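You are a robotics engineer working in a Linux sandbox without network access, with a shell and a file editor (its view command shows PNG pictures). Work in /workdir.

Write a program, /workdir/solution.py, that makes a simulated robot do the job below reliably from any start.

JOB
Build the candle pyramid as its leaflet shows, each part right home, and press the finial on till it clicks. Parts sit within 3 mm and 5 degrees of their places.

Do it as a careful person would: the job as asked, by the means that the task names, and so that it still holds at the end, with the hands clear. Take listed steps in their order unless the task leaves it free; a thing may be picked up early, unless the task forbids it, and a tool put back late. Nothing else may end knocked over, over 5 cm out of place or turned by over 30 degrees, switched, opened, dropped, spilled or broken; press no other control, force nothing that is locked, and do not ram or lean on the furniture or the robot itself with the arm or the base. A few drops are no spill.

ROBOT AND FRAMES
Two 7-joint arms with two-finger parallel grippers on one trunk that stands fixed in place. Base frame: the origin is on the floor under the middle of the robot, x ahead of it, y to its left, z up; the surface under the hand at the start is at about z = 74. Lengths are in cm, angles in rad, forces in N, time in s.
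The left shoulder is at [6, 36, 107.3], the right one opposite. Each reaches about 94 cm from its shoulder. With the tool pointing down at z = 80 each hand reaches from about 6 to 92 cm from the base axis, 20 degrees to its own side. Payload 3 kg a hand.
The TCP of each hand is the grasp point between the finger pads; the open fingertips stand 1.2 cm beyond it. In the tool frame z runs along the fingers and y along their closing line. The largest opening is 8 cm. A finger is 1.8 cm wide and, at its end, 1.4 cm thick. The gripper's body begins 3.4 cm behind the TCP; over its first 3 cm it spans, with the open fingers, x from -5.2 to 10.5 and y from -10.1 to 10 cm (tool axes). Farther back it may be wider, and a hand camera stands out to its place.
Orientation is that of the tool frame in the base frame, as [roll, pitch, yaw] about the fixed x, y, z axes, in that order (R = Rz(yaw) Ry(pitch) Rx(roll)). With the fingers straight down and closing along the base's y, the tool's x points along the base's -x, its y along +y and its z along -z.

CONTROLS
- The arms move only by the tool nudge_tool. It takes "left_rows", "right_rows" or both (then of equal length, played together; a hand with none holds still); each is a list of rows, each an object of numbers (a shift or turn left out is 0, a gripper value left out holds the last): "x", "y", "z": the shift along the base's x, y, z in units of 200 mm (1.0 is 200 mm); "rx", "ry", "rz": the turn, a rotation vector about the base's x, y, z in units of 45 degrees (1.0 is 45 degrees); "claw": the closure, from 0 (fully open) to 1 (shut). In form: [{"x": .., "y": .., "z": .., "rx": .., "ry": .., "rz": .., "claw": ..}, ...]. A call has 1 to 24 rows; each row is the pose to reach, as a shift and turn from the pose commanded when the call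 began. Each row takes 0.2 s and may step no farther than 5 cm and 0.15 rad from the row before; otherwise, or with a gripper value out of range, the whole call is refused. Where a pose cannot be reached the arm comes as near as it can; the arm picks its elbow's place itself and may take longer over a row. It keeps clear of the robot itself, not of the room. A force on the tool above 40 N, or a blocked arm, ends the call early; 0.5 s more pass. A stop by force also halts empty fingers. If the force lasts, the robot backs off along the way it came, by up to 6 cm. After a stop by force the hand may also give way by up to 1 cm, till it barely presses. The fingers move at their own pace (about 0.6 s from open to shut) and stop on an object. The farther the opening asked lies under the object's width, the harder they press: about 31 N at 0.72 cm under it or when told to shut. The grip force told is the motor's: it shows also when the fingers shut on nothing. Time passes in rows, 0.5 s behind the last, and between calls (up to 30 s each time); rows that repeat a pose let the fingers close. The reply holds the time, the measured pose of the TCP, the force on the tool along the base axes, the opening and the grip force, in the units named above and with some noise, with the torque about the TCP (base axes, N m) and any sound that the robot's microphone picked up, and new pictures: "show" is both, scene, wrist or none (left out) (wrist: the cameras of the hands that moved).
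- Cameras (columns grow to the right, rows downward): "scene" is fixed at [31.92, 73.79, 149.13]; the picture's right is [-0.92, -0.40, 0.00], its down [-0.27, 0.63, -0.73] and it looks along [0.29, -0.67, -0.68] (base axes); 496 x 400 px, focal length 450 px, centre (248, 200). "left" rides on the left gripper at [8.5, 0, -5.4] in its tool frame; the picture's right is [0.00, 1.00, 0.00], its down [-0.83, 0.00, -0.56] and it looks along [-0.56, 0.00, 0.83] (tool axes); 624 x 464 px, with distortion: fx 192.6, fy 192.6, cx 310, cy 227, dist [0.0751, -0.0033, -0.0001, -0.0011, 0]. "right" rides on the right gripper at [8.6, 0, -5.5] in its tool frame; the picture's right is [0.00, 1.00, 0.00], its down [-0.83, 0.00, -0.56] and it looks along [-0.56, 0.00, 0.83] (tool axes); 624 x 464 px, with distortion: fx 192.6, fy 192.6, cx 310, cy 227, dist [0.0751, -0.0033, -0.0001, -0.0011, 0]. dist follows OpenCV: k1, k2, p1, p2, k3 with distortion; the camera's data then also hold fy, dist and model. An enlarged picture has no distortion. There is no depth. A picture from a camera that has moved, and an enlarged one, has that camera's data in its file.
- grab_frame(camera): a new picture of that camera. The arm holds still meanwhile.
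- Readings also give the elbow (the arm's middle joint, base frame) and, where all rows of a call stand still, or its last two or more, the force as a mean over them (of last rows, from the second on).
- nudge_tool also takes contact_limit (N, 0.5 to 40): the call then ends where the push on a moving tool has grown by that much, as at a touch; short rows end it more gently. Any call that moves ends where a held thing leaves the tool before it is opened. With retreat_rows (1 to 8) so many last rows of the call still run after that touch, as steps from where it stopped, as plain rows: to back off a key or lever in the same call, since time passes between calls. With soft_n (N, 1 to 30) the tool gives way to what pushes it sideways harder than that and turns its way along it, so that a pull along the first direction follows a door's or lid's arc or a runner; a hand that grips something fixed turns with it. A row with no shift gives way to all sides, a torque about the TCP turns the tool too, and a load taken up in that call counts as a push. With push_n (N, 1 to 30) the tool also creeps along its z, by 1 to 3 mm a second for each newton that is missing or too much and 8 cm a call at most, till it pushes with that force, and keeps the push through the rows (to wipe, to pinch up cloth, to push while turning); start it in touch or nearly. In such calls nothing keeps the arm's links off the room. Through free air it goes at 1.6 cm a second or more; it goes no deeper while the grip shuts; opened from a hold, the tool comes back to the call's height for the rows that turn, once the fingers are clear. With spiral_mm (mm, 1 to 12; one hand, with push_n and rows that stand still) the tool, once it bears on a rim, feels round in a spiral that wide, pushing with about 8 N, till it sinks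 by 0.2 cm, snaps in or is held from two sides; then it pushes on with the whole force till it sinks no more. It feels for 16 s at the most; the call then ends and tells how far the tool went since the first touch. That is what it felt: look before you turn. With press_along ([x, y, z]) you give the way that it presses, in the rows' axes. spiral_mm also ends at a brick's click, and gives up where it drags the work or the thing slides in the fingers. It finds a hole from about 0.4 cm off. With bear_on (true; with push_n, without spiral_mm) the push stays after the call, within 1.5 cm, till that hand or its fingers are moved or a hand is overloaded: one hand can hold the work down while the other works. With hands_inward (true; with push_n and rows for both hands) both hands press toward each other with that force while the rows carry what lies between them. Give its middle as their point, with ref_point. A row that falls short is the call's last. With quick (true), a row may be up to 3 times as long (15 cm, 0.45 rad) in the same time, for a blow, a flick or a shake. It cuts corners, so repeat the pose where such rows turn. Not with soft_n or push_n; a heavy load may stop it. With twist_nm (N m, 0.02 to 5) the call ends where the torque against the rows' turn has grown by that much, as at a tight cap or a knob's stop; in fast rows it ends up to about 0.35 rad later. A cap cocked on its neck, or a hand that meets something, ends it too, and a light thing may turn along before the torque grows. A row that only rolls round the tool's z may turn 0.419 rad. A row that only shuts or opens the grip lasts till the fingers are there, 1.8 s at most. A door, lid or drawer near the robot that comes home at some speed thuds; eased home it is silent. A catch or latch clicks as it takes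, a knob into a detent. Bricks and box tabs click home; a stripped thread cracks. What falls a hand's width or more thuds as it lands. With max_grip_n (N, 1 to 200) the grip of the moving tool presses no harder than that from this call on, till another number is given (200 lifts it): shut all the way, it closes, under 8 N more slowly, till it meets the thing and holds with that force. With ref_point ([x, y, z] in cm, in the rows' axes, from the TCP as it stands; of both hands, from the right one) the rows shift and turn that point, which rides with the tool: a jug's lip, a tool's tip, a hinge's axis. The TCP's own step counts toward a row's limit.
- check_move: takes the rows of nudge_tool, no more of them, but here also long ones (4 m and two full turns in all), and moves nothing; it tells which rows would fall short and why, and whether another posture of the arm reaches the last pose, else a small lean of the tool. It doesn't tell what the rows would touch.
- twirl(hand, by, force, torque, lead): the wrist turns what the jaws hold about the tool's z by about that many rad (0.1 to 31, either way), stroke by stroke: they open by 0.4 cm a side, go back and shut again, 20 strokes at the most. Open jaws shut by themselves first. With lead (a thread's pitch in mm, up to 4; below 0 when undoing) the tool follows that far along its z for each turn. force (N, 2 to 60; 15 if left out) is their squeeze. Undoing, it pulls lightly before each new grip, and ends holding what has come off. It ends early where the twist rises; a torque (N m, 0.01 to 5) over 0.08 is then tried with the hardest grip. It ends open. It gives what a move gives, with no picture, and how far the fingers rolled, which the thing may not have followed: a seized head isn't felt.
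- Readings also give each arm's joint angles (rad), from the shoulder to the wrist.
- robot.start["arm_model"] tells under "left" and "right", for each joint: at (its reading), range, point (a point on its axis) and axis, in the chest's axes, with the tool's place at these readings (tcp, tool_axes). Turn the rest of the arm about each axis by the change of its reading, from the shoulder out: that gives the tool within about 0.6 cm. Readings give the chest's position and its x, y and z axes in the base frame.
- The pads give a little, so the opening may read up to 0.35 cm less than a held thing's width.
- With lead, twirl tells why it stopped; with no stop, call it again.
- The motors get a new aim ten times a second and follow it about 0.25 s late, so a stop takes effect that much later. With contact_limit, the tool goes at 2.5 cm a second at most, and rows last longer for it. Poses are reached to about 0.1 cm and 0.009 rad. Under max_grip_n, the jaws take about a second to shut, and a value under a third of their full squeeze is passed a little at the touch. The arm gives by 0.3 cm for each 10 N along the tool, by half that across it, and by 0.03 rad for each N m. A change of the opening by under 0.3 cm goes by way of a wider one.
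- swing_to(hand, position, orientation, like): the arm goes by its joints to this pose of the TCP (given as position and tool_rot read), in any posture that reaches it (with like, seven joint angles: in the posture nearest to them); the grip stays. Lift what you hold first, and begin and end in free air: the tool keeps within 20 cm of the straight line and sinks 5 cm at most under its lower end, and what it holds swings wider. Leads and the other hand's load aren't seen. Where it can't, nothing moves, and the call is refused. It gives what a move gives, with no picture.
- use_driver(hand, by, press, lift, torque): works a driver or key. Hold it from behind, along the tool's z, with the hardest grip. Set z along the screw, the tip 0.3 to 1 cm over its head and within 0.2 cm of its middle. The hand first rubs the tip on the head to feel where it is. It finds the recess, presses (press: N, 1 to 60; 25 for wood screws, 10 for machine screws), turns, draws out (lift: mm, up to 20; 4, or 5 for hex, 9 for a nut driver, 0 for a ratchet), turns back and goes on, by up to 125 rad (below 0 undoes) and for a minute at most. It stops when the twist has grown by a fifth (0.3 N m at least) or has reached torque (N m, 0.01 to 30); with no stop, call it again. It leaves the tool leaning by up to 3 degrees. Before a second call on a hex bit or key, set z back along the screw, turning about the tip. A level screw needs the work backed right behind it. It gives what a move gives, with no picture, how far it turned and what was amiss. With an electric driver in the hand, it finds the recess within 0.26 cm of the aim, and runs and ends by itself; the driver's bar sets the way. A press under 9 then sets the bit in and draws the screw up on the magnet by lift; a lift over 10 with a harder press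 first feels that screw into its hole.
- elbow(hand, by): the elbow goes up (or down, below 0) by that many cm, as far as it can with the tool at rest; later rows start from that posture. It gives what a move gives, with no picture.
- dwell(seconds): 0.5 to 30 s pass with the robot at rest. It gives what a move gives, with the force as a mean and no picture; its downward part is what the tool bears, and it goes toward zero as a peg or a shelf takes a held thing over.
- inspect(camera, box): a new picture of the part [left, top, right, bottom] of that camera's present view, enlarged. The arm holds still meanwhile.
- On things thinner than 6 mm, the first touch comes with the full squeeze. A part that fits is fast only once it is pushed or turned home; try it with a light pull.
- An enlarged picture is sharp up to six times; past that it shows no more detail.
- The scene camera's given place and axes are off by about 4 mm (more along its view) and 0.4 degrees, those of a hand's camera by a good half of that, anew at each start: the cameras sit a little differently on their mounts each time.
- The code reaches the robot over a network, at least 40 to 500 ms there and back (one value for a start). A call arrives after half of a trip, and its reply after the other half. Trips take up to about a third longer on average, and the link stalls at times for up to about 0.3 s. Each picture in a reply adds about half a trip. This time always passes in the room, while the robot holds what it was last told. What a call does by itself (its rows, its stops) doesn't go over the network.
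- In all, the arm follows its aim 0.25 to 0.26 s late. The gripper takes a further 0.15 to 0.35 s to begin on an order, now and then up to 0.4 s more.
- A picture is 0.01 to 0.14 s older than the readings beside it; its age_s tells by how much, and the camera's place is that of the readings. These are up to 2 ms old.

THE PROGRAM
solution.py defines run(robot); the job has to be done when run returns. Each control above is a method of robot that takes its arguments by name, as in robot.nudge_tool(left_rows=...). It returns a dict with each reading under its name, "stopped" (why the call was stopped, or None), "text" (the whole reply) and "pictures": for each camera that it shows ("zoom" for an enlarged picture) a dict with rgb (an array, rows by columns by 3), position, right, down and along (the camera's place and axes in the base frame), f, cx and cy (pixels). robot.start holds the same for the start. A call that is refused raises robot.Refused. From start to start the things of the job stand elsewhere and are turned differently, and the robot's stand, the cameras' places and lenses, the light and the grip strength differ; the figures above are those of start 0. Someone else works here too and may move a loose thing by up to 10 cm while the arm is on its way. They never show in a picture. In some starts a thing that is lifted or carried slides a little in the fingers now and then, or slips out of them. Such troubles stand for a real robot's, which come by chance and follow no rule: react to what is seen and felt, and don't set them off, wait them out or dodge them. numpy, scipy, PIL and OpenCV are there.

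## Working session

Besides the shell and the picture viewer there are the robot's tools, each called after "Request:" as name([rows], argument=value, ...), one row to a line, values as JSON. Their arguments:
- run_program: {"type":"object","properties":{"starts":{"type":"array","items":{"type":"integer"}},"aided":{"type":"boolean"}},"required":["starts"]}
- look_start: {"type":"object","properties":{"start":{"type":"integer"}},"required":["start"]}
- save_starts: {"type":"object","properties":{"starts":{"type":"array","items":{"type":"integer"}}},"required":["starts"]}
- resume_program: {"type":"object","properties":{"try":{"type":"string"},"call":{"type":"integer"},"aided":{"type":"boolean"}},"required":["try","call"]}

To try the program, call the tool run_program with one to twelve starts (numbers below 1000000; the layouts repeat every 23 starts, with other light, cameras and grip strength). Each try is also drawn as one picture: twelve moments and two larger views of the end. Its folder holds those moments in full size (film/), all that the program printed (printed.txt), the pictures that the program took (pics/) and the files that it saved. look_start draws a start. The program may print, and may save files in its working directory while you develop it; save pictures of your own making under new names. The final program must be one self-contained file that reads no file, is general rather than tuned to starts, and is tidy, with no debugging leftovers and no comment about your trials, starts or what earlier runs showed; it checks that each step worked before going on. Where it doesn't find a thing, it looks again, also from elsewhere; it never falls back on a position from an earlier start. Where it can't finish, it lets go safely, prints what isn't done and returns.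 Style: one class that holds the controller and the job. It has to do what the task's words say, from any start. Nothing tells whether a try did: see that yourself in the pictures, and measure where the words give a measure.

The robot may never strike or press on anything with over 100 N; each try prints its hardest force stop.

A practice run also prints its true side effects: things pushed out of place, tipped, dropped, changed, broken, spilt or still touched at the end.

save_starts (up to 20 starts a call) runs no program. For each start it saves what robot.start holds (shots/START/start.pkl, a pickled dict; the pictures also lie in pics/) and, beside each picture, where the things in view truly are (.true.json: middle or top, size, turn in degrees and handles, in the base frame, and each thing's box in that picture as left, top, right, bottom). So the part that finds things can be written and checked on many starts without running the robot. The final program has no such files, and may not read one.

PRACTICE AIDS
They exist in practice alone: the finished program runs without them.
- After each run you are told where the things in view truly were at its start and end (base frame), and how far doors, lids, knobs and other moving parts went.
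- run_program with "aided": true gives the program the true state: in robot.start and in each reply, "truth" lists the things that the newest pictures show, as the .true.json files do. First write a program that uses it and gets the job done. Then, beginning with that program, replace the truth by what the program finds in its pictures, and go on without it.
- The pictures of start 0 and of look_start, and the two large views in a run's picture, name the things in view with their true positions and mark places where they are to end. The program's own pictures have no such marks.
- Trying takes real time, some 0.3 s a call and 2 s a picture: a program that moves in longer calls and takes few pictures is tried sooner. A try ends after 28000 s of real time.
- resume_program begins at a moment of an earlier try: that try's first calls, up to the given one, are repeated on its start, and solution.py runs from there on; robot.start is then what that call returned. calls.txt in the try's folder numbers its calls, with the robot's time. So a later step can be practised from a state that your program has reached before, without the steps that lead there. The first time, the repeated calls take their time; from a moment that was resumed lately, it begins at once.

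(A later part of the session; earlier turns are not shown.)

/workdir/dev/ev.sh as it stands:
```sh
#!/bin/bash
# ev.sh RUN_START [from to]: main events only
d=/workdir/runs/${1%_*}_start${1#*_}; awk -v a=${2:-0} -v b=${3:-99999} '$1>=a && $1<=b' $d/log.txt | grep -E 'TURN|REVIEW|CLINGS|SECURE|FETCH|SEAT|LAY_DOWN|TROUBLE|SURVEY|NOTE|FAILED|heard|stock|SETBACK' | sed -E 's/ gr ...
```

Request:
run_program(starts=[207,208,209,210,211,212,213,214,215,216,217,218])

```text
start 207: the program ran to its end; ended at 1223 s after 727 calls; force stops 0; side effects: none; picture: runs/035_start207/film.png
truly, at the start (base frame, cm): pyramid base middle [66.0, 10.0, 76.6], turned -90.0 degrees; turntable middle [64.7, 42.2, 83.4], turned -71.0 degrees; wooden fir tree middle [63.1, 23.9, 77.0], turned -2.0 degrees; wooden toadstool middle [49.3, 40.0, 77.2], turned 90.0 degrees; wooden acorn middle [51.1, 17.4, 76.6], turned 68.0 degrees; candle middle [77.3, 46.9, 78.1], turned -93.0 degrees; candle middle [77.0, 41.4, 78.1], turned -93.0 degrees; candle middle [76.7, 35.9, 78.1], turned -93.0 degrees; candle middle [76.3, 30.4, 78.1], turned -93.0 degrees; turned pillar middle [63.9, 31.1, 81.9], turned -93.0 degrees; turned pillar middle [69.8, 30.8, 81.9], turned -93.0 degrees; bridge bar middle [73.9, -27.9, 75.6], turned 132.0 degrees; vane hub middle [60.0, -41.6, 74.9], turned 46.0 degrees; vane middle [46.1, -18.8, 75.1], turned -138.0 degrees; vane middle [56.2, -12.5, 76.7], turned -90.0 degrees; vane middle [71.8, -12.4, 75.6], turned 156.0 degrees
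truly, at the end (base frame, cm): pyramid base middle [66.0, 10.0, 76.6], turned -90.0 degrees; turntable middle [66.0, 10.0, 84.9], turned 104.0 degrees; wooden fir tree middle [64.9, 6.2, 80.2], turned -102.0 degrees; wooden toadstool middle [69.9, 11.0, 79.5], turned 162.0 degrees; wooden acorn middle [63.2, 12.9, 79.8], turned 135.0 degrees; candle middle [59.4, 15.5, 79.6], turned 135.0 degrees; candle middle [59.4, 4.4, 79.6], turned 77.0 degrees; candle middle [72.6, 15.5, 79.6], turned 91.0 degrees; candle middle [72.6, 4.4, 79.6], turned -134.0 degrees; turned pillar middle [66.0, 2.2, 81.7], turned -32.0 degrees; turned pillar middle [66.0, 17.8, 81.7], turned -124.0 degrees; bridge bar middle [66.0, 10.0, 87.9], turned -90.0 degrees; vane hub middle [66.0, 10.0, 91.4], turned 29.0 degrees; vane middle [65.9, 3.0, 92.3], turned -91.0 degrees; vane middle [72.0, 6.4, 92.3], turned -31.0 degrees; vane middle [66.1, 17.0, 92.3], turned 90.0 degrees
The pyramid is built.
t 1223 cpu 214

start 208: the program ran to its end; ended at 1121 s after 660 calls; force stops 0; side effects: none; picture: runs/035_start208/film.png
truly, at the start (base frame, cm): pyramid base middle [67.2, 9.6, 76.6], turned -91.0 degrees; turntable middle [63.4, 39.3, 83.4], turned -95.0 degrees; wooden fir tree middle [47.1, 49.6, 77.0], turned -73.0 degrees; wooden toadstool middle [49.7, 17.2, 76.3], turned -28.0 degrees; wooden acorn middle [52.3, 10.3, 76.6], turned 67.0 degrees; candle middle [79.0, 46.7, 78.1], turned -92.0 degrees; candle middle [78.9, 41.2, 78.1], turned -92.0 degrees; candle middle [78.7, 35.7, 78.1], turned -92.0 degrees; candle middle [78.6, 30.2, 78.1], turned -92.0 degrees; turned pillar middle [66.1, 30.6, 81.9], turned -92.0 degrees; turned pillar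 middle [72.1, 30.4, 81.9], turned -92.0 degrees; bridge bar middle [70.7, -23.8, 75.6], turned 3.0 degrees; vane hub middle [57.1, -25.8, 75.8], turned -174.0 degrees; vane middle [51.6, -12.3, 76.7], turned -87.0 degrees; vane middle [56.8, -12.0, 76.7], turned -87.0 degrees; vane middle [61.9, -11.7, 76.7], turned -87.0 degrees
truly, at the end (base frame, cm): pyramid base middle [67.2, 9.6, 76.6], turned -91.0 degrees; turntable middle [67.2, 9.6, 84.9], turned -75.0 degrees; wooden fir tree middle [68.2, 13.5, 80.2], turned -117.0 degrees; wooden toadstool middle [63.3, 8.6, 79.5], turned 88.0 degrees; wooden acorn middle [70.1, 6.8, 79.8], turned 179.0 degrees; candle middle [60.7, 15.3, 79.6], turned 116.0 degrees; candle middle [60.5, 4.3, 79.6], turned 13.0 degrees; candle middle [73.7, 3.9, 79.6], turned 178.0 degrees; candle middle [73.9, 15.0, 79.6], turned -47.0 degrees; turned pillar middle [67.4, 17.4, 81.7], turned 54.0 degrees; turned pillar middle [67.0, 1.8, 81.7], turned -27.0 degrees; bridge bar middle [67.2, 9.7, 87.9], turned -91.0 degrees; vane hub middle [67.2, 9.7, 91.4], turned 158.0 degrees; vane middle [66.3, 16.6, 92.3], turned 98.0 degrees; vane middle [72.8, 13.9, 92.3], turned 38.0 degrees; vane middle [60.7, 12.3, 92.3], turned 158.0 degrees
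The pyramid is built.
t 1121 cpu 155

start 209: the program ran to its end; ended at 1288 s after 731 calls; force stops 0; side effects: none; picture: runs/035_start209/film.png
truly, at the start (base frame, cm): pyramid base middle [64.7, 9.3, 76.6], turned -169.0 degrees; turntable middle [93.3, 25.8, 82.5], turned 150.0 degrees; wooden fir tree middle [45.1, 31.9, 77.0], turned 121.0 degrees; wooden toadstool middle [64.5, 38.1, 77.2], turned 115.0 degrees; wooden acorn middle [69.8, 40.0, 77.5], turned -37.0 degrees; candle middle [76.0, 46.0, 78.1], turned -90.0 degrees; candle middle [76.0, 40.5, 78.1], turned -90.0 degrees; candle middle [76.0, 35.0, 78.1], turned -90.0 degrees; candle middle [76.0, 29.5, 78.1], turned -90.0 degrees; turned pillar middle [63.5, 29.5, 81.9], turned -90.0 degrees; turned pillar middle [69.5, 29.5, 81.9], turned -90.0 degrees; bridge bar middle [72.9, -32.9, 75.3], turned 143.0 degrees; vane hub middle [54.7, -36.3, 74.9], turned 50.0 degrees; vane middle [51.0, -12.5, 76.7], turned -90.0 degrees; vane middle [56.2, -12.5, 76.7], turned -90.0 degrees; vane middle [61.4, -12.5, 76.7], turned -90.0 degrees
truly, at the end (base frame, cm): pyramid base middle [64.7, 9.3, 76.6], turned -169.0 degrees; turntable middle [64.7, 9.3, 84.9], turned -51.0 degrees; wooden fir tree middle [61.6, 6.8, 80.2], turned 95.0 degrees; wooden toadstool middle [68.4, 7.9, 79.5], turned -11.0 degrees; wooden acorn middle [64.1, 13.3, 79.8], turned -105.0 degrees; candle middle [58.0, 14.8, 79.6], turned -157.0 degrees; candle middle [71.3, 3.9, 79.6], turned 162.0 degrees; candle middle [69.0, 16.8, 79.6], turned -61.0 degrees; candle middle [60.5, 1.9, 79.6], turned -106.0 degrees; turned pillar middle [72.4, 10.7, 81.7], turned -98.0 degrees; turned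 pillar middle [57.0, 7.9, 81.7], turned 72.0 degrees; bridge bar middle [64.7, 9.4, 87.9], turned 11.0 degrees; vane hub middle [64.7, 9.3, 91.4], turned 127.0 degrees; vane middle [67.4, 15.8, 92.3], turned 67.0 degrees; vane middle [68.9, 3.8, 92.3], turned -53.0 degrees; vane middle [57.7, 8.4, 92.3], turned -173.0 degrees
Setback: the pillar slipped out of the fingers
The pyramid is built.
t 1288 cpu 202

start 210: the program ran to its end; ended at 1351 s after 681 calls; force stops 0; side effects: none; picture: runs/035_start210/film.png
truly, at the start (base frame, cm): pyramid base middle [66.2, 6.4, 76.6], turned -83.0 degrees; turntable middle [65.5, 37.5, 83.4], turned -90.0 degrees; wooden fir tree middle [52.6, 44.7, 77.9], turned 31.0 degrees; wooden toadstool middle [83.6, 35.9, 75.3], turned 114.0 degrees; wooden acorn middle [56.3, 22.8, 77.5], turned 116.0 degrees; candle middle [76.0, 41.0, 78.1], turned -90.0 degrees; candle middle [76.0, 35.5, 78.1], turned -90.0 degrees; candle middle [76.0, 30.0, 78.1], turned -90.0 degrees; candle middle [76.0, 24.5, 78.1], turned -90.0 degrees; turned pillar middle [63.5, 24.5, 81.9], turned -90.0 degrees; turned pillar middle [69.5, 24.5, 81.9], turned -90.0 degrees; bridge bar middle [69.5, -30.0, 75.6], turned 0.0 degrees; vane hub middle [66.3, -46.4, 74.9], turned -124.0 degrees; vane middle [48.4, -2.0, 74.7], turned -73.0 degrees; vane middle [56.2, -17.5, 76.7], turned -90.0 degrees; vane middle [61.4, -17.5, 76.7], turned -90.0 degrees
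truly, at the end (base frame, cm): pyramid base middle [66.2, 6.4, 76.6], turned -83.0 degrees; turntable middle [66.2, 6.4, 84.9], turned 143.0 degrees; wooden fir tree middle [68.5, 9.6, 80.2], turned 31.0 degrees; wooden toadstool middle [62.2, 6.9, 79.5], turned 177.0 degrees; wooden acorn middle [67.8, 2.7, 79.8], turned -118.0 degrees; candle middle [59.0, 11.0, 79.6], turned -174.0 degrees; candle middle [60.4, 0.0, 79.6], turned -97.0 degrees; candle middle [72.1, 12.7, 79.6], turned 82.0 degrees; candle middle [73.4, 1.8, 79.6], turned -21.0 degrees; turned pillar middle [65.2, 14.1, 81.7], turned -115.0 degrees; turned pillar middle [67.2, -1.4, 81.7], turned -113.0 degrees; bridge bar middle [66.2, 6.4, 87.9], turned 97.0 degrees; vane hub middle [66.2, 6.4, 91.4], turned -115.0 degrees; vane middle [59.2, 5.8, 92.3], turned -175.0 degrees; vane middle [63.3, 0.0, 92.3], turned -115.0 degrees; vane middle [73.2, 7.0, 92.3], turned 5.0 degrees
The pyramid is built.
t 1351 cpu 388

start 211: the program ran to its end; ended at 1532 s after 787 calls; force stops 0; side effects: none; picture: runs/035_start211/film.png
truly, at the start (base frame, cm): pyramid base middle [70.4, 8.8, 76.6], turned -86.0 degrees; turntable middle [65.6, 43.1, 83.4], turned -14.0 degrees; wooden fir tree middle [54.9, 32.8, 77.9], turned 13.0 degrees; wooden toadstool middle [87.1, 34.5, 76.3], turned 77.0 degrees; wooden acorn middle [90.4, 26.0, 76.6], turned 58.0 degrees; candle middle [81.0, 46.0, 78.1], turned -90.0 degrees; candle middle [81.0, 40.5, 78.1], turned -90.0 degrees; candle middle [81.0, 35.0, 78.1], turned -90.0 degrees; candle middle [81.0, 29.5, 78.1], turned -90.0 degrees; turned pillar middle [68.5, 29.5, 81.9], turned -90.0 degrees; turned pillar middle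 [74.5, 29.5, 81.9], turned -90.0 degrees; bridge bar middle [75.7, -24.8, 75.6], turned 21.0 degrees; vane hub middle [61.1, -35.4, 74.9], turned -141.0 degrees; vane middle [55.6, -16.6, 75.6], turned -92.0 degrees; vane middle [61.2, -12.5, 76.7], turned -90.0 degrees; vane middle [50.8, 16.5, 74.7], turned 69.0 degrees
truly, at the end (base frame, cm): pyramid base middle [70.4, 8.8, 76.6], turned -86.0 degrees; turntable middle [70.4, 8.8, 84.9], turned 21.0 degrees; wooden fir tree middle [72.9, 11.9, 80.2], turned -59.0 degrees; wooden toadstool middle [66.4, 9.4, 79.5], turned -162.0 degrees; wooden acorn middle [71.8, 5.1, 79.8], turned -81.0 degrees; candle middle [77.3, 3.7, 79.6], turned -160.0 degrees; candle middle [63.5, 13.9, 79.6], turned 34.0 degrees; candle middle [64.1, 2.9, 79.6], turned -22.0 degrees; candle middle [76.6, 14.7, 79.6], turned -87.0 degrees; turned pillar middle [69.9, 16.6, 81.7], turned 18.0 degrees; turned pillar middle [70.9, 1.0, 81.7], turned -29.0 degrees; bridge bar middle [70.3, 8.8, 87.9], turned 94.0 degrees; vane hub middle [70.4, 8.8, 91.4], turned 77.0 degrees; vane middle [71.9, 15.6, 92.3], turned 77.0 degrees; vane middle [77.1, 10.9, 92.3], turned 17.0 degrees; vane middle [63.6, 6.7, 92.3], turned -163.0 degrees
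Setback: the vane is not where it was expected
Setback: the vane is not where it was expected
The pyramid is built.
t 1532 cpu 359

start 212: the program ran to its end; ended at 1286 s after 762 calls; force stops 0; side effects: none; picture: runs/035_start212/film.png
truly, at the start (base frame, cm): pyramid base middle [75.1, -0.2, 76.6], turned 93.0 degrees; turntable middle [92.9, 25.5, 82.5], turned -61.0 degrees; wooden fir tree middle [54.3, 6.9, 77.0], turned -39.0 degrees; wooden toadstool middle [54.5, 17.3, 77.2], turned -51.0 degrees; wooden acorn middle [76.4, 30.4, 77.5], turned 85.0 degrees; candle middle [81.0, 36.0, 78.1], turned -90.0 degrees; candle middle [81.0, 30.5, 78.1], turned -90.0 degrees; candle middle [81.0, 25.0, 78.1], turned -90.0 degrees; candle middle [81.0, 19.5, 78.1], turned -90.0 degrees; turned pillar middle [68.5, 19.5, 81.9], turned -90.0 degrees; turned pillar middle [74.5, 19.5, 81.9], turned -90.0 degrees; bridge bar middle [74.5, -35.0, 75.6], turned 0.0 degrees; vane hub middle [66.6, -43.7, 74.9], turned 167.0 degrees; vane middle [53.7, -26.9, 75.2], turned 169.0 degrees; vane middle [50.8, -4.8, 74.5], turned 145.0 degrees; vane middle [55.7, -40.0, 75.0], turned -35.0 degrees
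truly, at the end (base frame, cm): pyramid base middle [75.1, -0.2, 76.6], turned 93.0 degrees; turntable middle [75.1, -0.2, 84.9], turned -146.0 degrees; wooden fir tree middle [73.3, -3.7, 80.2], turned -82.0 degrees; wooden toadstool middle [79.1, 0.0, 79.5], turned -2.0 degrees; wooden acorn middle [72.9, 3.1, 79.8], turned 35.0 degrees; candle middle [82.0, -5.4, 79.6], turned -77.0 degrees; candle middle [81.4, 5.7, 79.6], turned 150.0 degrees; candle middle [68.3, 5.1, 79.6], turned 19.0 degrees; candle middle [68.8, -6.1, 79.6], turned 31.0 degrees; turned pillar middle [75.5, -8.0, 81.7], turned -87.0 degrees; turned pillar middle [74.7, 7.6, 81.7], turned -101.0 degrees; bridge bar middle [75.1, -0.1, 87.9], turned 93.0 degrees; vane hub middle [75.1, -0.2, 91.4], turned 34.0 degrees; vane middle [75.6, -7.2, 92.3], turned -86.0 degrees; vane middle [74.7, 6.8, 92.3], turned 94.0 degrees; vane middle [81.4, -3.3, 92.3], turned -26.0 degrees
The pyramid is built.
t 1286 cpu 250

start 213: the program ran to its end; ended at 1657 s after 717 calls; force stops 0; side effects: none; picture: runs/035_start213/film.png
truly, at the start (base frame, cm): pyramid base middle [62.8, 15.5, 76.6], turned -178.0 degrees; turntable middle [70.5, 47.5, 83.4], turned -90.0 degrees; wooden fir tree middle [72.2, 60.6, 77.0], turned -120.0 degrees; wooden toadstool middle [91.3, 54.7, 76.3], turned 97.0 degrees; wooden acorn middle [57.4, 41.5, 77.5], turned 132.0 degrees; candle middle [81.0, 51.0, 78.1], turned -90.0 degrees; candle middle [81.0, 45.5, 78.1], turned -90.0 degrees; candle middle [81.0, 40.0, 78.1], turned -90.0 degrees; candle middle [81.0, 34.5, 78.1], turned -90.0 degrees; turned pillar middle [68.5, 34.5, 81.9], turned -90.0 degrees; turned pillar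 middle [74.5, 34.5, 81.9], turned -90.0 degrees; bridge bar middle [78.6, -24.9, 75.6], turned 48.0 degrees; vane hub middle [54.6, -25.5, 75.7], turned 111.0 degrees; vane middle [56.0, -7.5, 76.7], turned -90.0 degrees; vane middle [63.1, -11.5, 75.6], turned 66.0 degrees; vane middle [91.3, 17.9, 74.7], turned -22.0 degrees
truly, at the end (base frame, cm): pyramid base middle [62.8, 15.5, 76.6], turned -178.0 degrees; turntable middle [62.8, 15.6, 84.9], turned -150.0 degrees; wooden fir tree middle [60.8, 19.0, 80.2], turned 115.0 degrees; wooden toadstool middle [60.8, 12.1, 79.5], turned 148.0 degrees; wooden acorn middle [66.8, 15.6, 79.8], turned 65.0 degrees; candle middle [68.1, 22.3, 79.6], turned -161.0 degrees; candle middle [57.1, 22.0, 79.6], turned -45.0 degrees; candle middle [57.5, 8.8, 79.6], turned -71.0 degrees; candle middle [68.5, 9.1, 79.6], turned -43.0 degrees; turned pillar middle [55.0, 15.3, 81.7], turned -118.0 degrees; turned pillar middle [70.6, 15.8, 81.7], turned -31.0 degrees; bridge bar middle [62.8, 15.6, 87.9], turned -178.0 degrees; vane hub middle [62.8, 15.6, 91.4], turned -13.0 degrees; vane middle [58.1, 10.4, 92.3], turned -133.0 degrees; vane middle [69.6, 14.1, 92.3], turned -13.0 degrees; vane middle [55.9, 17.1, 92.3], turned 167.0 degrees
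The pyramid is built.
t 1657 cpu 421

start 214: the program ran to its end; ended at 1494 s after 927 calls; force stops 0; side effects: none; picture: runs/035_start214/film.png
truly, at the start (base frame, cm): pyramid base middle [76.2, 1.7, 76.6], turned -87.0 degrees; turntable middle [69.9, 31.7, 83.4], turned -157.0 degrees; wooden fir tree middle [62.9, 46.3, 77.0], turned 55.0 degrees; wooden toadstool middle [59.1, 11.7, 75.3], turned 15.0 degrees; wooden acorn middle [60.0, 2.9, 76.6], turned 79.0 degrees; candle middle [86.0, 36.0, 78.1], turned -90.0 degrees; candle middle [86.0, 30.5, 78.1], turned -90.0 degrees; candle middle [86.0, 25.0, 78.1], turned -90.0 degrees; candle middle [86.0, 19.5, 78.1], turned -90.0 degrees; turned pillar middle [73.5, 19.5, 81.9], turned -90.0 degrees; turned pillar middle [79.5, 19.5, 81.9], turned -90.0 degrees; bridge bar middle [60.1, -40.5, 75.6], turned -91.0 degrees; vane hub middle [81.3, -48.7, 74.9], turned -42.0 degrees; vane middle [61.0, -22.5, 76.7], turned -90.0 degrees; vane middle [66.2, -22.5, 76.7], turned -90.0 degrees; vane middle [71.4, -22.5, 76.7], turned -90.0 degrees
truly, at the end (base frame, cm): pyramid base middle [76.2, 1.7, 76.6], turned -87.0 degrees; turntable middle [76.2, 1.7, 84.9], turned -100.0 degrees; wooden fir tree middle [72.2, 2.4, 80.2], turned -2.0 degrees; wooden toadstool middle [77.6, -2.0, 79.5], turned -100.0 degrees; wooden acorn middle [78.7, 4.8, 79.8], turned 34.0 degrees; candle middle [83.1, -3.4, 79.6], turned -101.0 degrees; candle middle [82.5, 7.6, 79.6], turned 119.0 degrees; candle middle [70.0, -4.2, 79.6], turned -103.0 degrees; candle middle [69.3, 6.8, 79.6], turned -175.0 degrees; turned pillar middle [75.8, 9.5, 81.7], turned -98.0 degrees; turned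 pillar middle [76.7, -6.1, 81.7], turned -10.0 degrees; bridge bar middle [76.2, 1.7, 87.9], turned -87.0 degrees; vane hub middle [76.2, 1.7, 91.4], turned 3.0 degrees; vane middle [79.4, 8.0, 92.3], turned 63.0 degrees; vane middle [80.0, -4.2, 92.3], turned -57.0 degrees; vane middle [69.2, 1.3, 92.3], turned -177.0 degrees
Setback: the vane would not go in
The pyramid is built.
t 1494 cpu 325

start 215: the program ran to its end; ended at 1367 s after 708 calls; force stops 0; side effects: none; picture: runs/035_start215/film.png
truly, at the start (base frame, cm): pyramid base middle [58.2, 5.9, 76.6], turned -88.0 degrees; turntable middle [61.1, 39.4, 83.4], turned 66.0 degrees; wooden fir tree middle [55.0, 20.6, 77.9], turned 8.0 degrees; wooden toadstool middle [84.2, 18.3, 76.3], turned -75.0 degrees; wooden acorn middle [43.3, 30.3, 76.6], turned 14.0 degrees; candle middle [76.0, 41.0, 78.1], turned -90.0 degrees; candle middle [76.0, 35.5, 78.1], turned -90.0 degrees; candle middle [76.0, 30.0, 78.1], turned -90.0 degrees; candle middle [76.0, 24.5, 78.1], turned -90.0 degrees; turned pillar middle [63.5, 24.5, 81.9], turned -90.0 degrees; turned pillar middle [69.5, 24.5, 81.9], turned -90.0 degrees; bridge bar middle [62.3, -39.4, 75.3], turned 72.0 degrees; vane hub middle [50.4, -32.1, 75.8], turned -78.0 degrees; vane middle [48.0, -19.4, 75.3], turned 105.0 degrees; vane middle [56.2, -17.5, 76.7], turned -90.0 degrees; vane middle [61.4, -17.5, 76.7], turned -90.0 degrees
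truly, at the end (base frame, cm): pyramid base middle [58.2, 6.0, 76.6], turned -88.0 degrees; turntable middle [58.2, 6.0, 84.9], turned -58.0 degrees; wooden fir tree middle [61.8, 4.1, 80.2], turned -172.0 degrees; wooden toadstool middle [58.0, 10.0, 79.5], turned -75.0 degrees; wooden acorn middle [54.8, 3.8, 79.8], turned 0.0 degrees; candle middle [51.4, 11.3, 79.6], turned -147.0 degrees; candle middle [51.8, 0.2, 79.6], turned -108.0 degrees; candle middle [64.6, 11.7, 79.6], turned 60.0 degrees; candle middle [65.0, 0.7, 79.6], turned -117.0 degrees; turned pillar middle [58.5, -1.8, 81.7], turned -101.0 degrees; turned pillar middle [57.9, 13.7, 81.7], turned 82.0 degrees; bridge bar middle [58.2, 5.9, 87.9], turned 92.0 degrees; vane hub middle [58.2, 6.0, 91.4], turned -150.0 degrees; vane middle [52.1, 2.5, 92.3], turned -150.0 degrees; vane middle [58.1, -1.0, 92.3], turned -90.0 degrees; vane middle [52.1, 9.5, 92.3], turned 150.0 degrees
The pyramid is built.
t 1367 cpu 218

start 216: the program ran to its end; ended at 1177 s after 706 calls; force stops 0; side effects: none; picture: runs/035_start216/film.png
truly, at the start (base frame, cm): pyramid base middle [66.0, 5.0, 76.6], turned -90.0 degrees; turntable middle [65.5, 37.5, 83.4], turned -90.0 degrees; wooden fir tree middle [56.4, 48.8, 77.0], turned 9.0 degrees; wooden toadstool middle [50.8, 8.2, 76.3], turned -74.0 degrees; wooden acorn middle [52.0, -4.4, 76.6], turned 88.0 degrees; candle middle [76.0, 41.0, 78.1], turned -90.0 degrees; candle middle [76.0, 35.5, 78.1], turned -90.0 degrees; candle middle [76.0, 30.0, 78.1], turned -90.0 degrees; candle middle [76.0, 24.5, 78.1], turned -90.0 degrees; turned pillar middle [63.5, 24.5, 81.9], turned -90.0 degrees; turned pillar middle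 [69.5, 24.5, 81.9], turned -90.0 degrees; bridge bar middle [67.1, -29.3, 75.6], turned 179.0 degrees; vane hub middle [48.6, -28.6, 75.8], turned 75.0 degrees; vane middle [85.1, 1.5, 74.7], turned 6.0 degrees; vane middle [56.2, -17.5, 76.7], turned -90.0 degrees; vane middle [61.4, -17.5, 76.7], turned -90.0 degrees
truly, at the end (base frame, cm): pyramid base middle [66.1, 5.0, 76.6], turned -90.0 degrees; turntable middle [66.1, 5.0, 84.9], turned -16.0 degrees; wooden fir tree middle [64.9, 1.2, 80.2], turned -78.0 degrees; wooden toadstool middle [70.0, 6.0, 79.5], turned -90.0 degrees; wooden acorn middle [63.3, 7.9, 79.8], turned 108.0 degrees; candle middle [59.4, 10.4, 79.6], turned -179.0 degrees; candle middle [59.5, -0.6, 79.6], turned 104.0 degrees; candle middle [72.6, -0.5, 79.6], turned 16.0 degrees; candle middle [72.6, 10.5, 79.6], turned 34.0 degrees; turned pillar middle [66.0, 12.8, 81.7], turned 33.0 degrees; turned pillar middle [66.1, -2.8, 81.7], turned 50.0 degrees; bridge bar middle [66.1, 5.0, 87.9], turned -89.0 degrees; vane hub middle [66.1, 5.0, 91.4], turned 164.0 degrees; vane middle [93.5, 1.7, 74.7], turned 8.0 degrees; vane middle [59.3, 6.9, 92.2], turned 164.0 degrees; vane middle [72.8, 3.0, 92.5], turned -16.0 degrees
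Setback: the vane is not where it was expected
Setback: no grip brings the vane home
Setback: no grip brings the vane home
Setback: no grip brings the vane home
CUT stuck
t 1177 cpu 298

start 217: the program ran to its end; ended at 1370 s after 728 calls; force stops 0; side effects: none; picture: runs/035_start217/film.png
truly, at the start (base frame, cm): pyramid base middle [66.0, 10.0, 76.6], turned -90.0 degrees; turntable middle [64.3, 43.6, 83.4], turned -2.0 degrees; wooden fir tree middle [49.4, 45.2, 77.9], turned -42.0 degrees; wooden toadstool middle [87.9, 37.1, 76.3], turned 75.0 degrees; wooden acorn middle [58.4, 33.0, 77.5], turned -150.0 degrees; candle middle [76.0, 46.0, 78.1], turned -90.0 degrees; candle middle [76.0, 40.5, 78.1], turned -90.0 degrees; candle middle [76.0, 35.0, 78.1], turned -90.0 degrees; candle middle [76.0, 29.5, 78.1], turned -90.0 degrees; turned pillar middle [63.5, 29.5, 81.9], turned -90.0 degrees; turned pillar middle [69.5, 29.5, 81.9], turned -90.0 degrees; bridge bar middle [69.5, -25.0, 75.6], turned 0.0 degrees; vane hub middle [51.3, -36.2, 74.9], turned 88.0 degrees; vane middle [66.3, -35.0, 74.7], turned -148.0 degrees; vane middle [45.3, 1.6, 74.5], turned -149.0 degrees; vane middle [61.4, -12.5, 76.7], turned -90.0 degrees
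truly, at the end (base frame, cm): pyramid base middle [66.0, 10.0, 76.6], turned -90.0 degrees; turntable middle [66.0, 10.0, 84.9], turned 150.0 degrees; wooden fir tree middle [68.0, 13.4, 80.2], turned -9.0 degrees; wooden toadstool middle [62.0, 10.0, 79.5], turned 101.0 degrees; wooden acorn middle [68.0, 6.5, 79.8], turned -48.0 degrees; candle middle [59.5, 15.5, 79.6], turned -164.0 degrees; candle middle [59.4, 4.5, 79.6], turned -74.0 degrees; candle middle [72.6, 4.5, 79.6], turned 14.0 degrees; candle middle [72.5, 15.5, 79.6], turned -57.0 degrees; turned pillar middle [66.0, 17.8, 81.7], turned -118.0 degrees; turned pillar middle [66.0, 2.2, 81.7], turned 150.0 degrees; bridge bar middle [66.0, 10.0, 87.9], turned 90.0 degrees; vane hub middle [66.0, 10.0, 91.4], turned 103.0 degrees; vane middle [71.1, 14.8, 92.4], turned 43.0 degrees; vane middle [59.3, 12.0, 92.5], turned 163.0 degrees; vane middle [72.7, 7.9, 92.2], turned -17.0 degrees
Setback: the right arm fell short of its aim
Setback: the right arm fell short of its aim
Setback: no grip brings the vane home
Setback: no grip brings the vane home
Setback: no grip brings the vane home
CUT stuck
t 1369 cpu 329

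start 218: the program ran to its end; ended at 1442 s after 822 calls; force stops 0; side effects: none; picture: runs/035_start218/film.png
truly, at the start (base frame, cm): pyramid base middle [65.6, -3.4, 76.6], turned -89.0 degrees; turntable middle [60.2, 27.8, 83.4], turned -74.0 degrees; wooden fir tree middle [49.5, 3.3, 75.0], turned 173.0 degrees; wooden toadstool middle [51.7, 14.5, 77.2], turned -169.0 degrees; wooden acorn middle [59.0, 39.9, 76.6], turned -73.0 degrees; candle middle [76.0, 31.0, 78.1], turned -90.0 degrees; candle middle [76.0, 25.5, 78.1], turned -90.0 degrees; candle middle [76.0, 20.0, 78.1], turned -90.0 degrees; candle middle [76.0, 14.5, 78.1], turned -90.0 degrees; turned pillar middle [63.5, 14.5, 81.9], turned -90.0 degrees; turned pillar middle [69.5, 14.5, 81.9], turned -90.0 degrees; bridge bar middle [45.4, -31.8, 74.7], turned 92.0 degrees; vane hub middle [55.3, -54.2, 74.9], turned 121.0 degrees; vane middle [49.2, -7.9, 74.7], turned -104.0 degrees; vane middle [56.2, -27.5, 76.7], turned -90.0 degrees; vane middle [61.4, -27.5, 76.7], turned -90.0 degrees
truly, at the end (base frame, cm): pyramid base middle [65.7, -3.5, 76.6], turned -89.0 degrees; turntable middle [65.7, -3.5, 84.9], turned 75.0 degrees; wooden fir tree middle [62.9, -6.3, 80.2], turned -46.0 degrees; wooden toadstool middle [69.5, -4.5, 79.5], turned -3.0 degrees; wooden acorn middle [64.7, 0.4, 79.8], turned 88.0 degrees; candle middle [72.4, -8.9, 79.6], turned -14.0 degrees; candle middle [59.0, 1.9, 79.6], turned -167.0 degrees; candle middle [72.2, 2.1, 79.6], turned -88.0 degrees; candle middle [59.3, -9.1, 79.6], turned -147.0 degrees; turned pillar middle [65.9, -11.2, 81.7], turned -18.0 degrees; turned pillar middle [65.5, 4.3, 81.7],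 turned 75.0 degrees; bridge bar middle [65.7, -3.5, 87.9], turned 91.0 degrees; vane hub middle [65.7, -3.5, 91.4], turned -33.0 degrees; vane middle [66.1, 3.6, 92.3], turned 87.0 degrees; vane middle [71.5, -7.3, 92.3], turned -33.0 degrees; vane middle [59.4, -6.7, 92.3], turned -153.0 degrees
The pyramid is built.
t 1442 cpu 383
```

```bash
cd /workdir; dev/ev.sh 035_216 700 1400 | cut -c1-150 | tail -40; echo; dev/ev.sh 035_217 800 1400 | cut -c1-150 | tail -45
```

```text
 720.0 SEAT hub left cost 0.0 seat 0  goal (65.98 5.00 90.58 | 0.1 0.0 104.1)
 746.9   NOTE hub 0 off [ 0.02 -0.01 -0.01] 0.2 deg
 746.9 FETCH vane right cost 1.8 seat 2  goal (64.53 3.67 92.29 | 0.2 0.0 -135.8)
 770.1 SEAT vane right cost 0.0 seat 2  goal (64.53 3.67 92.29 | 0.2 0.0 -135.8)
 812.0   NOTE vane 2 off [0. 0. 0.] 0.0 deg
 812.0 FETCH vane right cost 1.9 seat 4  goal (67.90 4.44 92.43 | 1.5 -0.9 -16.7)
 829.9 SEAT vane right cost 0.0 seat 4  goal (67.90 4.44 92.43 | 1.5 -0.9 -16.7)
 851.5   NOTE vane 4 off [0. 0. 0.] 0.0 deg
 851.5 FETCH vane right cost 2.1 seat 0  goal (65.55 6.91 92.49 | -0.3 -1.5 104.9)
 874.9 SEAT vane right cost 0.0 seat 0  goal (65.55 6.91 92.49 | -0.3 -1.5 104.9)
 898.5   NOTE vane 0 off [0. 0. 0.] 0.0 deg
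 898.5 FETCH vane right cost 3.1 seat 1  goal (64.11 5.54 92.50 | -1.4 -0.7 163.8)
 914.6 SEAT vane right cost 1.2 seat 1  goal (64.11 5.54 92.50 | -1.4 -0.7 163.8)
 933.0   NOTE vane 1 off [0. 0. 0.] 0.0 deg
 933.0 FETCH vane right cost 2.8 seat 3  goal (66.47 3.14 92.44 | 0.8 -0.9 -76.2)
 939.6 FETCH vane right cost 2.8 seat 3  goal (66.47 3.14 92.44 | 0.8 -0.9 -76.2)
 952.9 SEAT vane right cost 1.2 seat 3  goal (66.47 3.14 92.44 | 0.8 -0.9 -76.2)
 977.9   NOTE vane 3 off [0. 0. 0.] 0.0 deg
 977.9 SETBACK ('no grip brings the vane home') 
 977.9 SURVEY
1048.5 REVIEW
1048.5 stock#256 missing []
1048.5 SETBACK ('no grip brings the vane home') 
1048.5 SURVEY
1115.4 REVIEW
1115.4 stock#280 missing []
1115.4 SETBACK ('no grip brings the vane home') 
1115.4 SURVEY
1177.0 REVIEW
1177.0 stock#304 missing []
1177.0 SETBACK ('no grip brings the vane home') 

 829.0   NOTE bridge bar 0 off [ 0.02 -0.06  0.09] 0.5 deg
 829.0 FETCH hub right cost 1.3 seat 0  goal (66.08 9.89 90.46 | -0.0 -0.1 132.8)
 853.2 SEAT hub right cost 0.0 seat 0  goal (66.08 9.89 90.46 | 0.1 -0.0 42.8)
 878.3   NOTE hub 0 off [-0.   -0.    0.09] 0.6 deg
 878.3 FETCH vane left cost 20.6 seat None aside goal (64.94 37.73 75.53 | -84.0 -6.0 180.0)
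 919.9 LAY_DOWN vane left cost 9.3 seat None aside goal (54.86 43.69 76.01 | -37.0 8.0 -90.0)
 934.3   CLINGS vane [0.39 0.5  0.18]
 937.5   CLINGS vane [0.22 0.31 0.14]
 940.6   CLINGS vane [0.21 0.34 0.13]
 946.5 FETCH vane left cost 3.1 seat 2  goal (64.16 10.48 92.28 | 0.1 0.4 163.2)
 964.7 SEAT vane left cost 1.2 seat 2  goal (64.16 10.48 92.28 | 0.1 0.4 163.2)
 988.2   NOTE vane 2 off [0. 0. 0.] 0.0 deg
 988.2 FETCH vane right cost 1.8 seat 4  goal (66.43 7.99 92.29 | 1.1 -0.6 -76.8)
1008.4 SEAT vane right cost 0.0 seat 4  goal (66.43 7.99 92.29 | 1.1 -0.6 -76.8)
1034.5   NOTE vane 4 off [0. 0. 0.] 0.0 deg
1034.5 FETCH vane left cost 1.8 seat 0  goal (67.45 11.16 92.35 | -1.0 -0.6 43.6)
1059.8 SEAT vane left cost 1.2 seat 5  goal (67.92 9.22 92.37 | 0.1 -1.1 -16.4)
1086.0   NOTE vane 5 off [0. 0. 0.] 0.0 deg
1086.0 FETCH vane left cost 4.2 seat 0  goal (67.50 11.24 92.32 | 0.6 -1.2 42.6)
1104.3 SEAT vane left cost 4.0 seat 3  goal (64.55 8.54 92.24 | -0.6 1.2 -137.4)
1131.6   NOTE vane 3 off [0. 0. 0.] 0.0 deg
1131.6 FETCH vane right cost 3.5 seat 0  goal (67.52 11.27 92.31 | 1.5 -1.3 43.0)
1150.1 SEAT vane right cost 1.6 seat 0  goal (67.52 11.27 92.31 | 1.5 -1.3 43.0)
1184.5   NOTE vane 0 off [0. 0. 0.] 0.0 deg
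1184.5 SETBACK ('no grip brings the vane home') 
1184.5 SURVEY
1252.5 REVIEW
1252.5 stock#249 missing []
1252.5 SETBACK ('no grip brings the vane home') 
1267.7 SURVEY
1315.3 REVIEW
1315.3 stock#273 missing []
1315.3 SETBACK ('no grip brings the vane home') 
1329.4 SURVEY
1369.4 REVIEW
1369.4 stock#297 missing []
1369.4 SETBACK ('no grip brings the vane home') 
```

```bash
cd /workdir && cat src/60_plans.py
```

```text
# ---------------------------------------------------------------- the leaflet's steps, grips and routes
LEANS = np.radians([0, *np.outer([6, 12, 18, 24, 30, 38, 46, 55, 65, 77, 90], [1, -1]).flat])
PAD_SPOTS = [((0, 0, .35), 0), ((0, 0, .75), .4), ((.4, 0, .8), 3), ((-.4, 0, .8), 3)]    # with the cost of each
ROUND = [(spin(k * np.pi / 12), 0) for k in range(24)]
ENDS = [(np.eye(4), 0), (spin(np.pi), 0)]
FLIPPED = [(pose((0, 0, 13.69), (0, np.pi, 0)) @ turn, .01) for turn, _ in ROUND]
# The jaws roll a vane's square stem flat if it is off by little; beyond that they may wedge it or roll it over.
ROLLED = [(stem_roll(angle), 20 * angle ** 2 if abs(angle) < .4 else 7)
          for angle in np.radians([0, *np.outer([4, 9, 15, 21, 30, 40], [1, -1]).flat])]
SLIDES = np.array([np.eye(4)] + [pose((x, 0, z), (0, swing, 0)) for x, z, swing in itertools.product(
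    np.linspace(-1.2, 1.2, 9), np.linspace(-.9, .9, 7), np.linspace(-.42, .42, 13))])
ALIKE = 0.05                    # the highest cost of an aspect for a part in a rack or a seat
PATIENCE = 6                    # how many poses an arm may try without bringing a part home before it shuns them
SKEWS = (.45, -.45, .85, -.85)  # by how much (rad) the closing jaws may swing a lying part round
ON_TIP = pose(turn=(0, 1.25, 0))    # stood on its tip like this and let go, a vane falls face up
ON_RIM = pose(turn=(0, .3, 0))      # stood on its foot's rim like this and let go, a figure rocks upright
RACK_GRIP = Record(tool=pointing((0, 10, 2.6)), width=2.4, cost=0)
VANE_TRAY.opening, VANE_TRAY.aspects = 4.0, np.array([
    pose((x, 10, 0), (0, 0, yaw)) @ pose((0, -10, 0)) for x in np.linspace(-13, 13, 11) for yaw in (0, np.pi)])


def make_step(kind, number, carrier, seats, depth, holds, opening, aspects=ROUND, lean=0.0, rolls=(0,)):
    """Adds to a kind of part: its step's number in the leaflet; its seats on its carrier and how deep it sinks in
    there; its holds as (x, z, width), the best first; the jaws' opening for it; the motions that leave it alike
    to the jaws, each with a cost; the best lean of the tool, and its rolls about the part's x axis."""
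    vars(kind).update(number=number, carrier=carrier, seats=seats, depth=depth, holds=holds, opening=opening, lean=lean,
                      rolls=rolls, grips=None, aspects=np.array([aspect for aspect, _ in aspects]),
                      aspect_costs=np.array([cost for _, cost in aspects]))
    return kind


STEPS = [
    make_step(TURNTABLE, 2, BASE, [pose((0, 0, BASE_TOP + .19))], 2.8,
              [(0, 13.55, 1.2), (0, 11, 1.2), (0, 8, 1.2)], 3.2),
    make_step(TREE, 3, TURNTABLE, PEGS[:1], 1.12, [(0, 1.58, 2.98)], 4.2, lean=.52),
    make_step(TOADSTOOL, 3, TURNTABLE, PEGS[1:2], 1.12, [(0, 3.25, 2.89), (0, 1.1, 2.2)], 4.2, lean=.52),
    make_step(ACORN, 3, TURNTABLE, PEGS[2:], 1.12, [(0, 2.45, 2.76)], 4.1, lean=.52),
    make_step(CANDLE, 4, BASE, [pose(cup) @ pose((0, 0, .2)) for cup in CUPS], 1.4,
              [(0, 4.4, 1.39), (0, 5.2, 1.39), (0, 3.6, 1.39)], 3),
    make_step(PILLAR, 5, BASE, [pose((x, 0, BASE_TOP - 1.34)) for x in (-7.8, 7.8)], 1.34,
              [(0, 11.5, 1.77), (0, 7.5, 1.79)], 3.4, ROUND + FLIPPED),
    make_step(BAR, 6, BASE, [pose((0, 0, BASE_TOP + 11.01))], 3.3, [(4, .69, 2.4), (5, .69, 2.4), (4, 1.38, 2.4)], 3.8,
              ENDS),
    make_step(HUB, 7, TURNTABLE, [pose((0, 0, SHAFT_TOP))], 2.9, [(0, .9, 5.79)], 7.4),
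    make_step(VANE, 8, HUB, SOCKETS, 1.29, [(2.1, .575, 1.16)], 2.3, ROLLED, rolls=np.arange(4) * np.pi / 2),
    make_step(FINIAL, 9, HUB, [pose((0, 0, HUB_TOP))], 1.1, [(0, 2.1, 2.2), (0, 1.7, 2.2)], 3.5)]


def cost_of(choice):
    return choice.cost


def is_round(kind):
    """Whether the part may sit on its seat turned any way about its axis."""
    return len(kind.aspects) >= len(ROUND)


def grips_of(kind):
    """The tool's poses in the part's frame at which only the pads touch it, the best first."""
    if kind.grips is None:
        points, kind.grips = skin(kind.shape, 0.3), []
        for (rank, (x, z, width)), roll, yaw, lean, (spot, cost) in itertools.product(
                enumerate(kind.holds), kind.rolls, (0,) if is_round(kind) else (0, np.pi), LEANS, PAD_SPOTS):
            tool = pose((x, 0, z), (roll, 0, 0)) @ pointing((0, 0, 0), yaw, lean) @ inverse(pose(spot))
            local = moved(inverse(tool), points)
            if (all(shape_distance(FINGER, moved(inverse(p), local)).min() > -0.1 for p in finger_places(width))
                    and all(shape_distance(shape, local).min() > 0.25 for shape in (PALM, FITTINGS))):
                cost += 0.8 * rank + 1.5 * abs(lean - kind.lean) + 1.6 * bool(roll)
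                kind.grips.append(Record(tool=tool, width=width, cost=cost))
        kind.grips.sort(key=cost_of)
    return kind.grips


def make_room(heights):
    """The heights that fingers and palm keep above at three grades of ease, and those for travel and the arm."""
    def widened(radius, margin):
        return cv2.dilate(heights, disc(radius)) + margin

    wide = arm = heights
    for inner in np.arange(0, LINK, 0.5):
        wide = cv2.dilate(wide, disc(0.5))
        arm = np.maximum(arm, wide + np.float32(np.sqrt(LINK ** 2 - inner ** 2)))
    return Record(fingers=[widened(.25, -.25), widened(.5, -.05), widened(1, .15)], travel=widened(3, 2.5),
                  body=[widened(.75, .3), widened(1.25, .6), widened(2.25, 1)], arm=[arm, cv2.dilate(arm, disc(2)) + 1])


def headroom(heights, points):
    return (points[..., 2] - height_at(heights, points)).min(-1)


def ease_of(maps, tools, points):
    """How many of the maps the points keep above, for each tool pose."""
    grades = np.zeros(len(tools), int)
    for first in range(0, len(tools), 200):
        spread = spread_over(tools[first:first + 200].astype(np.float32), points)
        cells = cells_of(spread)
        grades[first:first + 200] = sum((spread[..., 2] > heights[cells]).all(1) for heights in maps)
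    return grades


def reach_costs(arms, room, tools, opening):
    """For each arm, the cost of coming down on each of the tool poses from above."""
    shape, tools = tools.shape[:-2], tools.reshape(-1, 4, 4)
    costs = np.full((len(arms), len(tools)), np.inf)
    index = np.flatnonzero((tools[:, 2, 2] < 0.1) & (np.abs(tools[:, 2, 1]) < 0.55))
    ease = ease_of(room.fingers, tools[index], np.float32(finger_skin(opening)))
    index, ease = index[ease > 0], ease[ease > 0]
    ease = np.minimum(ease, ease_of(room.body, tools[index], BODY_SKIN))
    index, ease = index[ease > 0], ease[ease > 0]
    for k, arm in enumerate(arms if len(index) else ()):
        joints, strain = solve_arm(arm, tools[index])
        high = np.isfinite(strain) & (joints[:, 3] < 1.2)
        strain[high] = np.maximum(strain[high], solve_arm(arm, pose(7 * UP) @ tools[index[high]])[1])
        balls = arm_balls(arm, joints)
        free = sum(headroom(heights, balls) > 0 for heights in room.arm)
        costs[k, index] = strain + np.array([0, 4, 1.2, 0])[ease] + np.array([np.inf, 3, 0])[free]
        for failed in arm.failures + arm.trail[:-PATIENCE]:
            costs[k] += 3 * np.exp(-length(tools[:, :3, 3] - failed[:3, 3]) / 3 - turn_between(tools, failed) / 0.6)
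    return costs.reshape(len(arms), *shape)


def opening_for(kind, skew):
    return kind.opening + 3 * abs(skew)


def handling(arms, room, kind, places, grips, most=np.inf, skew=0.0):
    """By arm, pose of the part and grip: the least cost of having the hand there, turned by the skew about the
    vertical, and the aspect that gives it, out of those that cost the most or less."""
    index = np.flatnonzero(kind.aspect_costs <= most)
    tools = np.array(places)[:, None, None] @ kind.aspects[index, None] @ np.array([grip.tool for grip in grips])
    tools[..., :3, :3] = spin(skew)[:3, :3] @ tools[..., :3, :3]
    costs = reach_costs(arms, room, tools, opening_for(kind, skew)) + kind.aspect_costs[index, None]
    return costs.min(2), index[costs.argmin(2)]


def free_skews(kind, place, heights):
    """The skews through which a lying part can swing about its hold without meeting anything."""
    pivot, points = moved(place, np.array([kind.holds[0][0], 0, kind.holds[0][1]])), moved(place, skin(kind.shape, 0.5))
    return [skew for skew in SKEWS
            if all(headroom(heights, pivot + moved(spin(share * skew), points - pivot)) > -0.4 for share in (0.5, 1))]


def lies_on(thing, tray):
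    return shape_distance(tray.kind.shape, moved(inverse(tray.place) @ thing.place, thing.kind.shape.hull)).min() < 0.2


def is_wedged(arm):
    """Whether the jaws hold a vane's stem by its edges."""
    return arm.load.kind is VANE and arm.opening > VANE.holds[0][2] + 0.12


def places_in_jaws(arm):
    """The poses into which the held part may have slid and swung between the pads, the expected one first; the
    jaws may also have rolled a vane either way."""
    places = [arm.load.place]
    if arm.load.kind is VANE:
        _, y, z = arm.tool[:3, 1] @ places[0][:3, :3]
        nearest = wrapped(np.arctan2(z, y) + np.pi / 4 * is_wedged(arm), np.pi / 2)
        places = [places[0] @ stem_roll(nearest + k * np.pi / 2) for k in (0, -1, 1)]
    return (arm.tool @ SLIDES[:, None] @ inverse(arm.tool) @ places).reshape(-1, 4, 4)


def open_space(heights, table, centre):
    """For each cell that is neither near the centre nor behind it, how far the low and level ground reaches round."""
    level = cv2.morphologyEx(heights, cv2.MORPH_GRADIENT, np.ones((3, 3))) < 0.1
    level &= table & (heights < heights.min() + TRAY_TOP + 0.3)
    space = MAP_CELL * cv2.distanceTransform(np.uint8(level), cv2.DIST_L2, 5)
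    return space * (length(np.minimum(MAP_SPOTS - centre[:2], (0, np.inf))) >= 18)


def resting_places(thing, heights, table, centre):
    """Poses in which the part can be laid down on open spots."""
    kind, space = thing.kind, open_space(heights, table, centre)
    spots, places = MAP_SPOTS[::5, ::5].reshape(-1, 2), []
    rests = kind.rests[kind is PILLAR or kind is VANE:]
    if kind is VANE and thing.place[2, 2] < -0.5:
        rests.append(ON_TIP)
    if kind.number == TREE.number and thing.place[2, 2] < 0.9:
        rests.append(ON_RIM)
    for rest in rests:
        for k in range(1 if is_round(kind) and abs(rest[2, 2]) > 0.99 else 8):
            attitude = spin(k * np.pi / 4) @ rest @ pose(-kind.shape.middle)
            points = moved(attitude, np.vstack([kind.shape.hull[::4], skin(kind.shape, 1.5)]))
            gaps = height_at(space, spots[:, None] + points[:, :2]).min(1) - 3 * (rest is ON_TIP)
            scores = np.where(gaps > 1, np.minimum(gaps, 5), -np.inf)
            for i in {np.argmax(scores - 0.12 * length(spots - (60, y))) for y in (30, 0, -30) if gaps.max() > 1}:
                height = height_at(heights, spots[i]) - moved(attitude, kind.shape.hull)[:, 2].min()
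                places.append(shifted(attitude, (*spots[i], height)))
    return places


def righted(kind, place):
    """The pose in which a part ends when it is let go at the place; a figure on its foot's rim rocks upright."""
    if kind.number != TREE.number or place[2, 2] < 0.9:
        return place
    return raised(levelled(place), moved(place, kind.shape.hull)[:, 2].min() - place[2, 3])


def all_balls(arm, tools, joints):
    """Centres of the balls that cover the hand and the arm, for each tool pose."""
    return np.concatenate([spread_over(tools, HAND_BALLS), arm_balls(arm, joints)], 1)


def ball_gaps(balls, others):
    """For each set of balls, its gap to the other balls."""
    return length(balls[:, :, None] - others.reshape(-1, 3)).min((1, 2)) - 2 * BALL


def routes(arm, target, points, room, low):
    """Ways from the tool's pose to above the target, straight and bowed, that keep its points over the things."""
    start, share = arm.tool, np.linspace(0, 1, 30)
    ends = solve_arm(arm, np.array([start, target]))[0]
    ends[0, 6] = arm.joints[6] + wrapped(ends[0, 6] - arm.joints[6])
    tools = arm_chain(arm, ends[0] + share[:, None] * (ends[1] - ends[0]))[0]
    errors = turn_of(np.array([start @ inverse(tools[0]), target @ inverse(tools[-1])]))
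    tools[:, :3, :3] = Rotation.from_rotvec(np.c_[1 - share, share] @ errors).as_matrix() @ tools[:, :3, :3]
    way = target[:3, 3] - start[:3, 3]
    for bow in (0, .2, -.2, .4, -.4, .6, -.6):
        path = tools.copy()
        path[:, :3, 3] = start[:3, 3] + np.outer(share, way) + np.outer(np.sin(np.pi * share), bow * np.cross(UP, way))
        if low:
            path[:-1, 2, 3] = min(start[2, 3], target[2, 3])
        needed = path[:, 2, 3] - np.minimum(headroom(room.travel, spread_over(path, points)) - 2 * (not low), 0)
        needed[1:-1] = np.max([needed[:-2], needed[1:-1], needed[2:]], 0)
        path[:, 2, 3] = np.minimum(np.maximum.accumulate(needed), np.maximum.accumulate(needed[::-1])[::-1])
        yield within_reach(arm, path)


def paced(path, pace):
    """Poses along a path, each at most the pace (cm) and an eighth of a radian from the one before."""
    spans = np.maximum(length(np.diff(path[:, :3, 3], axis=0)) / pace, turn_between(path[1:], path[:-1]) / 0.125)
    times = np.r_[0, np.cumsum(spans + 1e-6)]
    steps = np.linspace(0, times[-1], int(times[-1]) + 2)[1:]
    poses = np.tile(np.eye(4), (len(steps), 1, 1))
    poses[:, :3, :3] = Slerp(times, Rotation.from_matrix(path[:, :3, :3]))(steps).as_matrix()
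    poses[:, :3, 3] = np.transpose([np.interp(steps, times, path[:, k, 3]) for k in range(3)])
    return poses


def viewpoints(point, distances, elevations):
    """Tool poses from which the hand's camera sees the point clear of the fingers."""
    tools = []
    for distance, elevation, azimuth, (dip, swerve) in itertools.product(
            distances, np.radians(elevations), np.arange(16) * np.pi / 8, [(.2, 0), (.5, 0), (.25, .5), (.25, -.5)]):
        tool = pointing(point + distance * polar(np.cos(elevation), azimuth, np.sin(elevation)),
                        azimuth + np.pi + swerve, CAMERA_PITCH + dip - elevation)
        tools.append(tool @ pose(-CAMERA))
    return np.array(tools)


def nearest_alike(kind, place, expected):
    """Of the poses in which the thing looks as it does at the place, the one nearest to the expected one."""
    turn = heading(inverse(place) @ expected)
    return place @ spin(turn - wrapped(turn, kind.period)) if kind.period else place


def seated_pose(kind, seat, place):
    """The pose on the seat for a part that is now at the place; a round one keeps its spin."""
    if not is_round(kind):
        return seat
    return shifted(levelled(place, seat[:3, 2]), seat[:3, 3] - place[:3, 3])
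```

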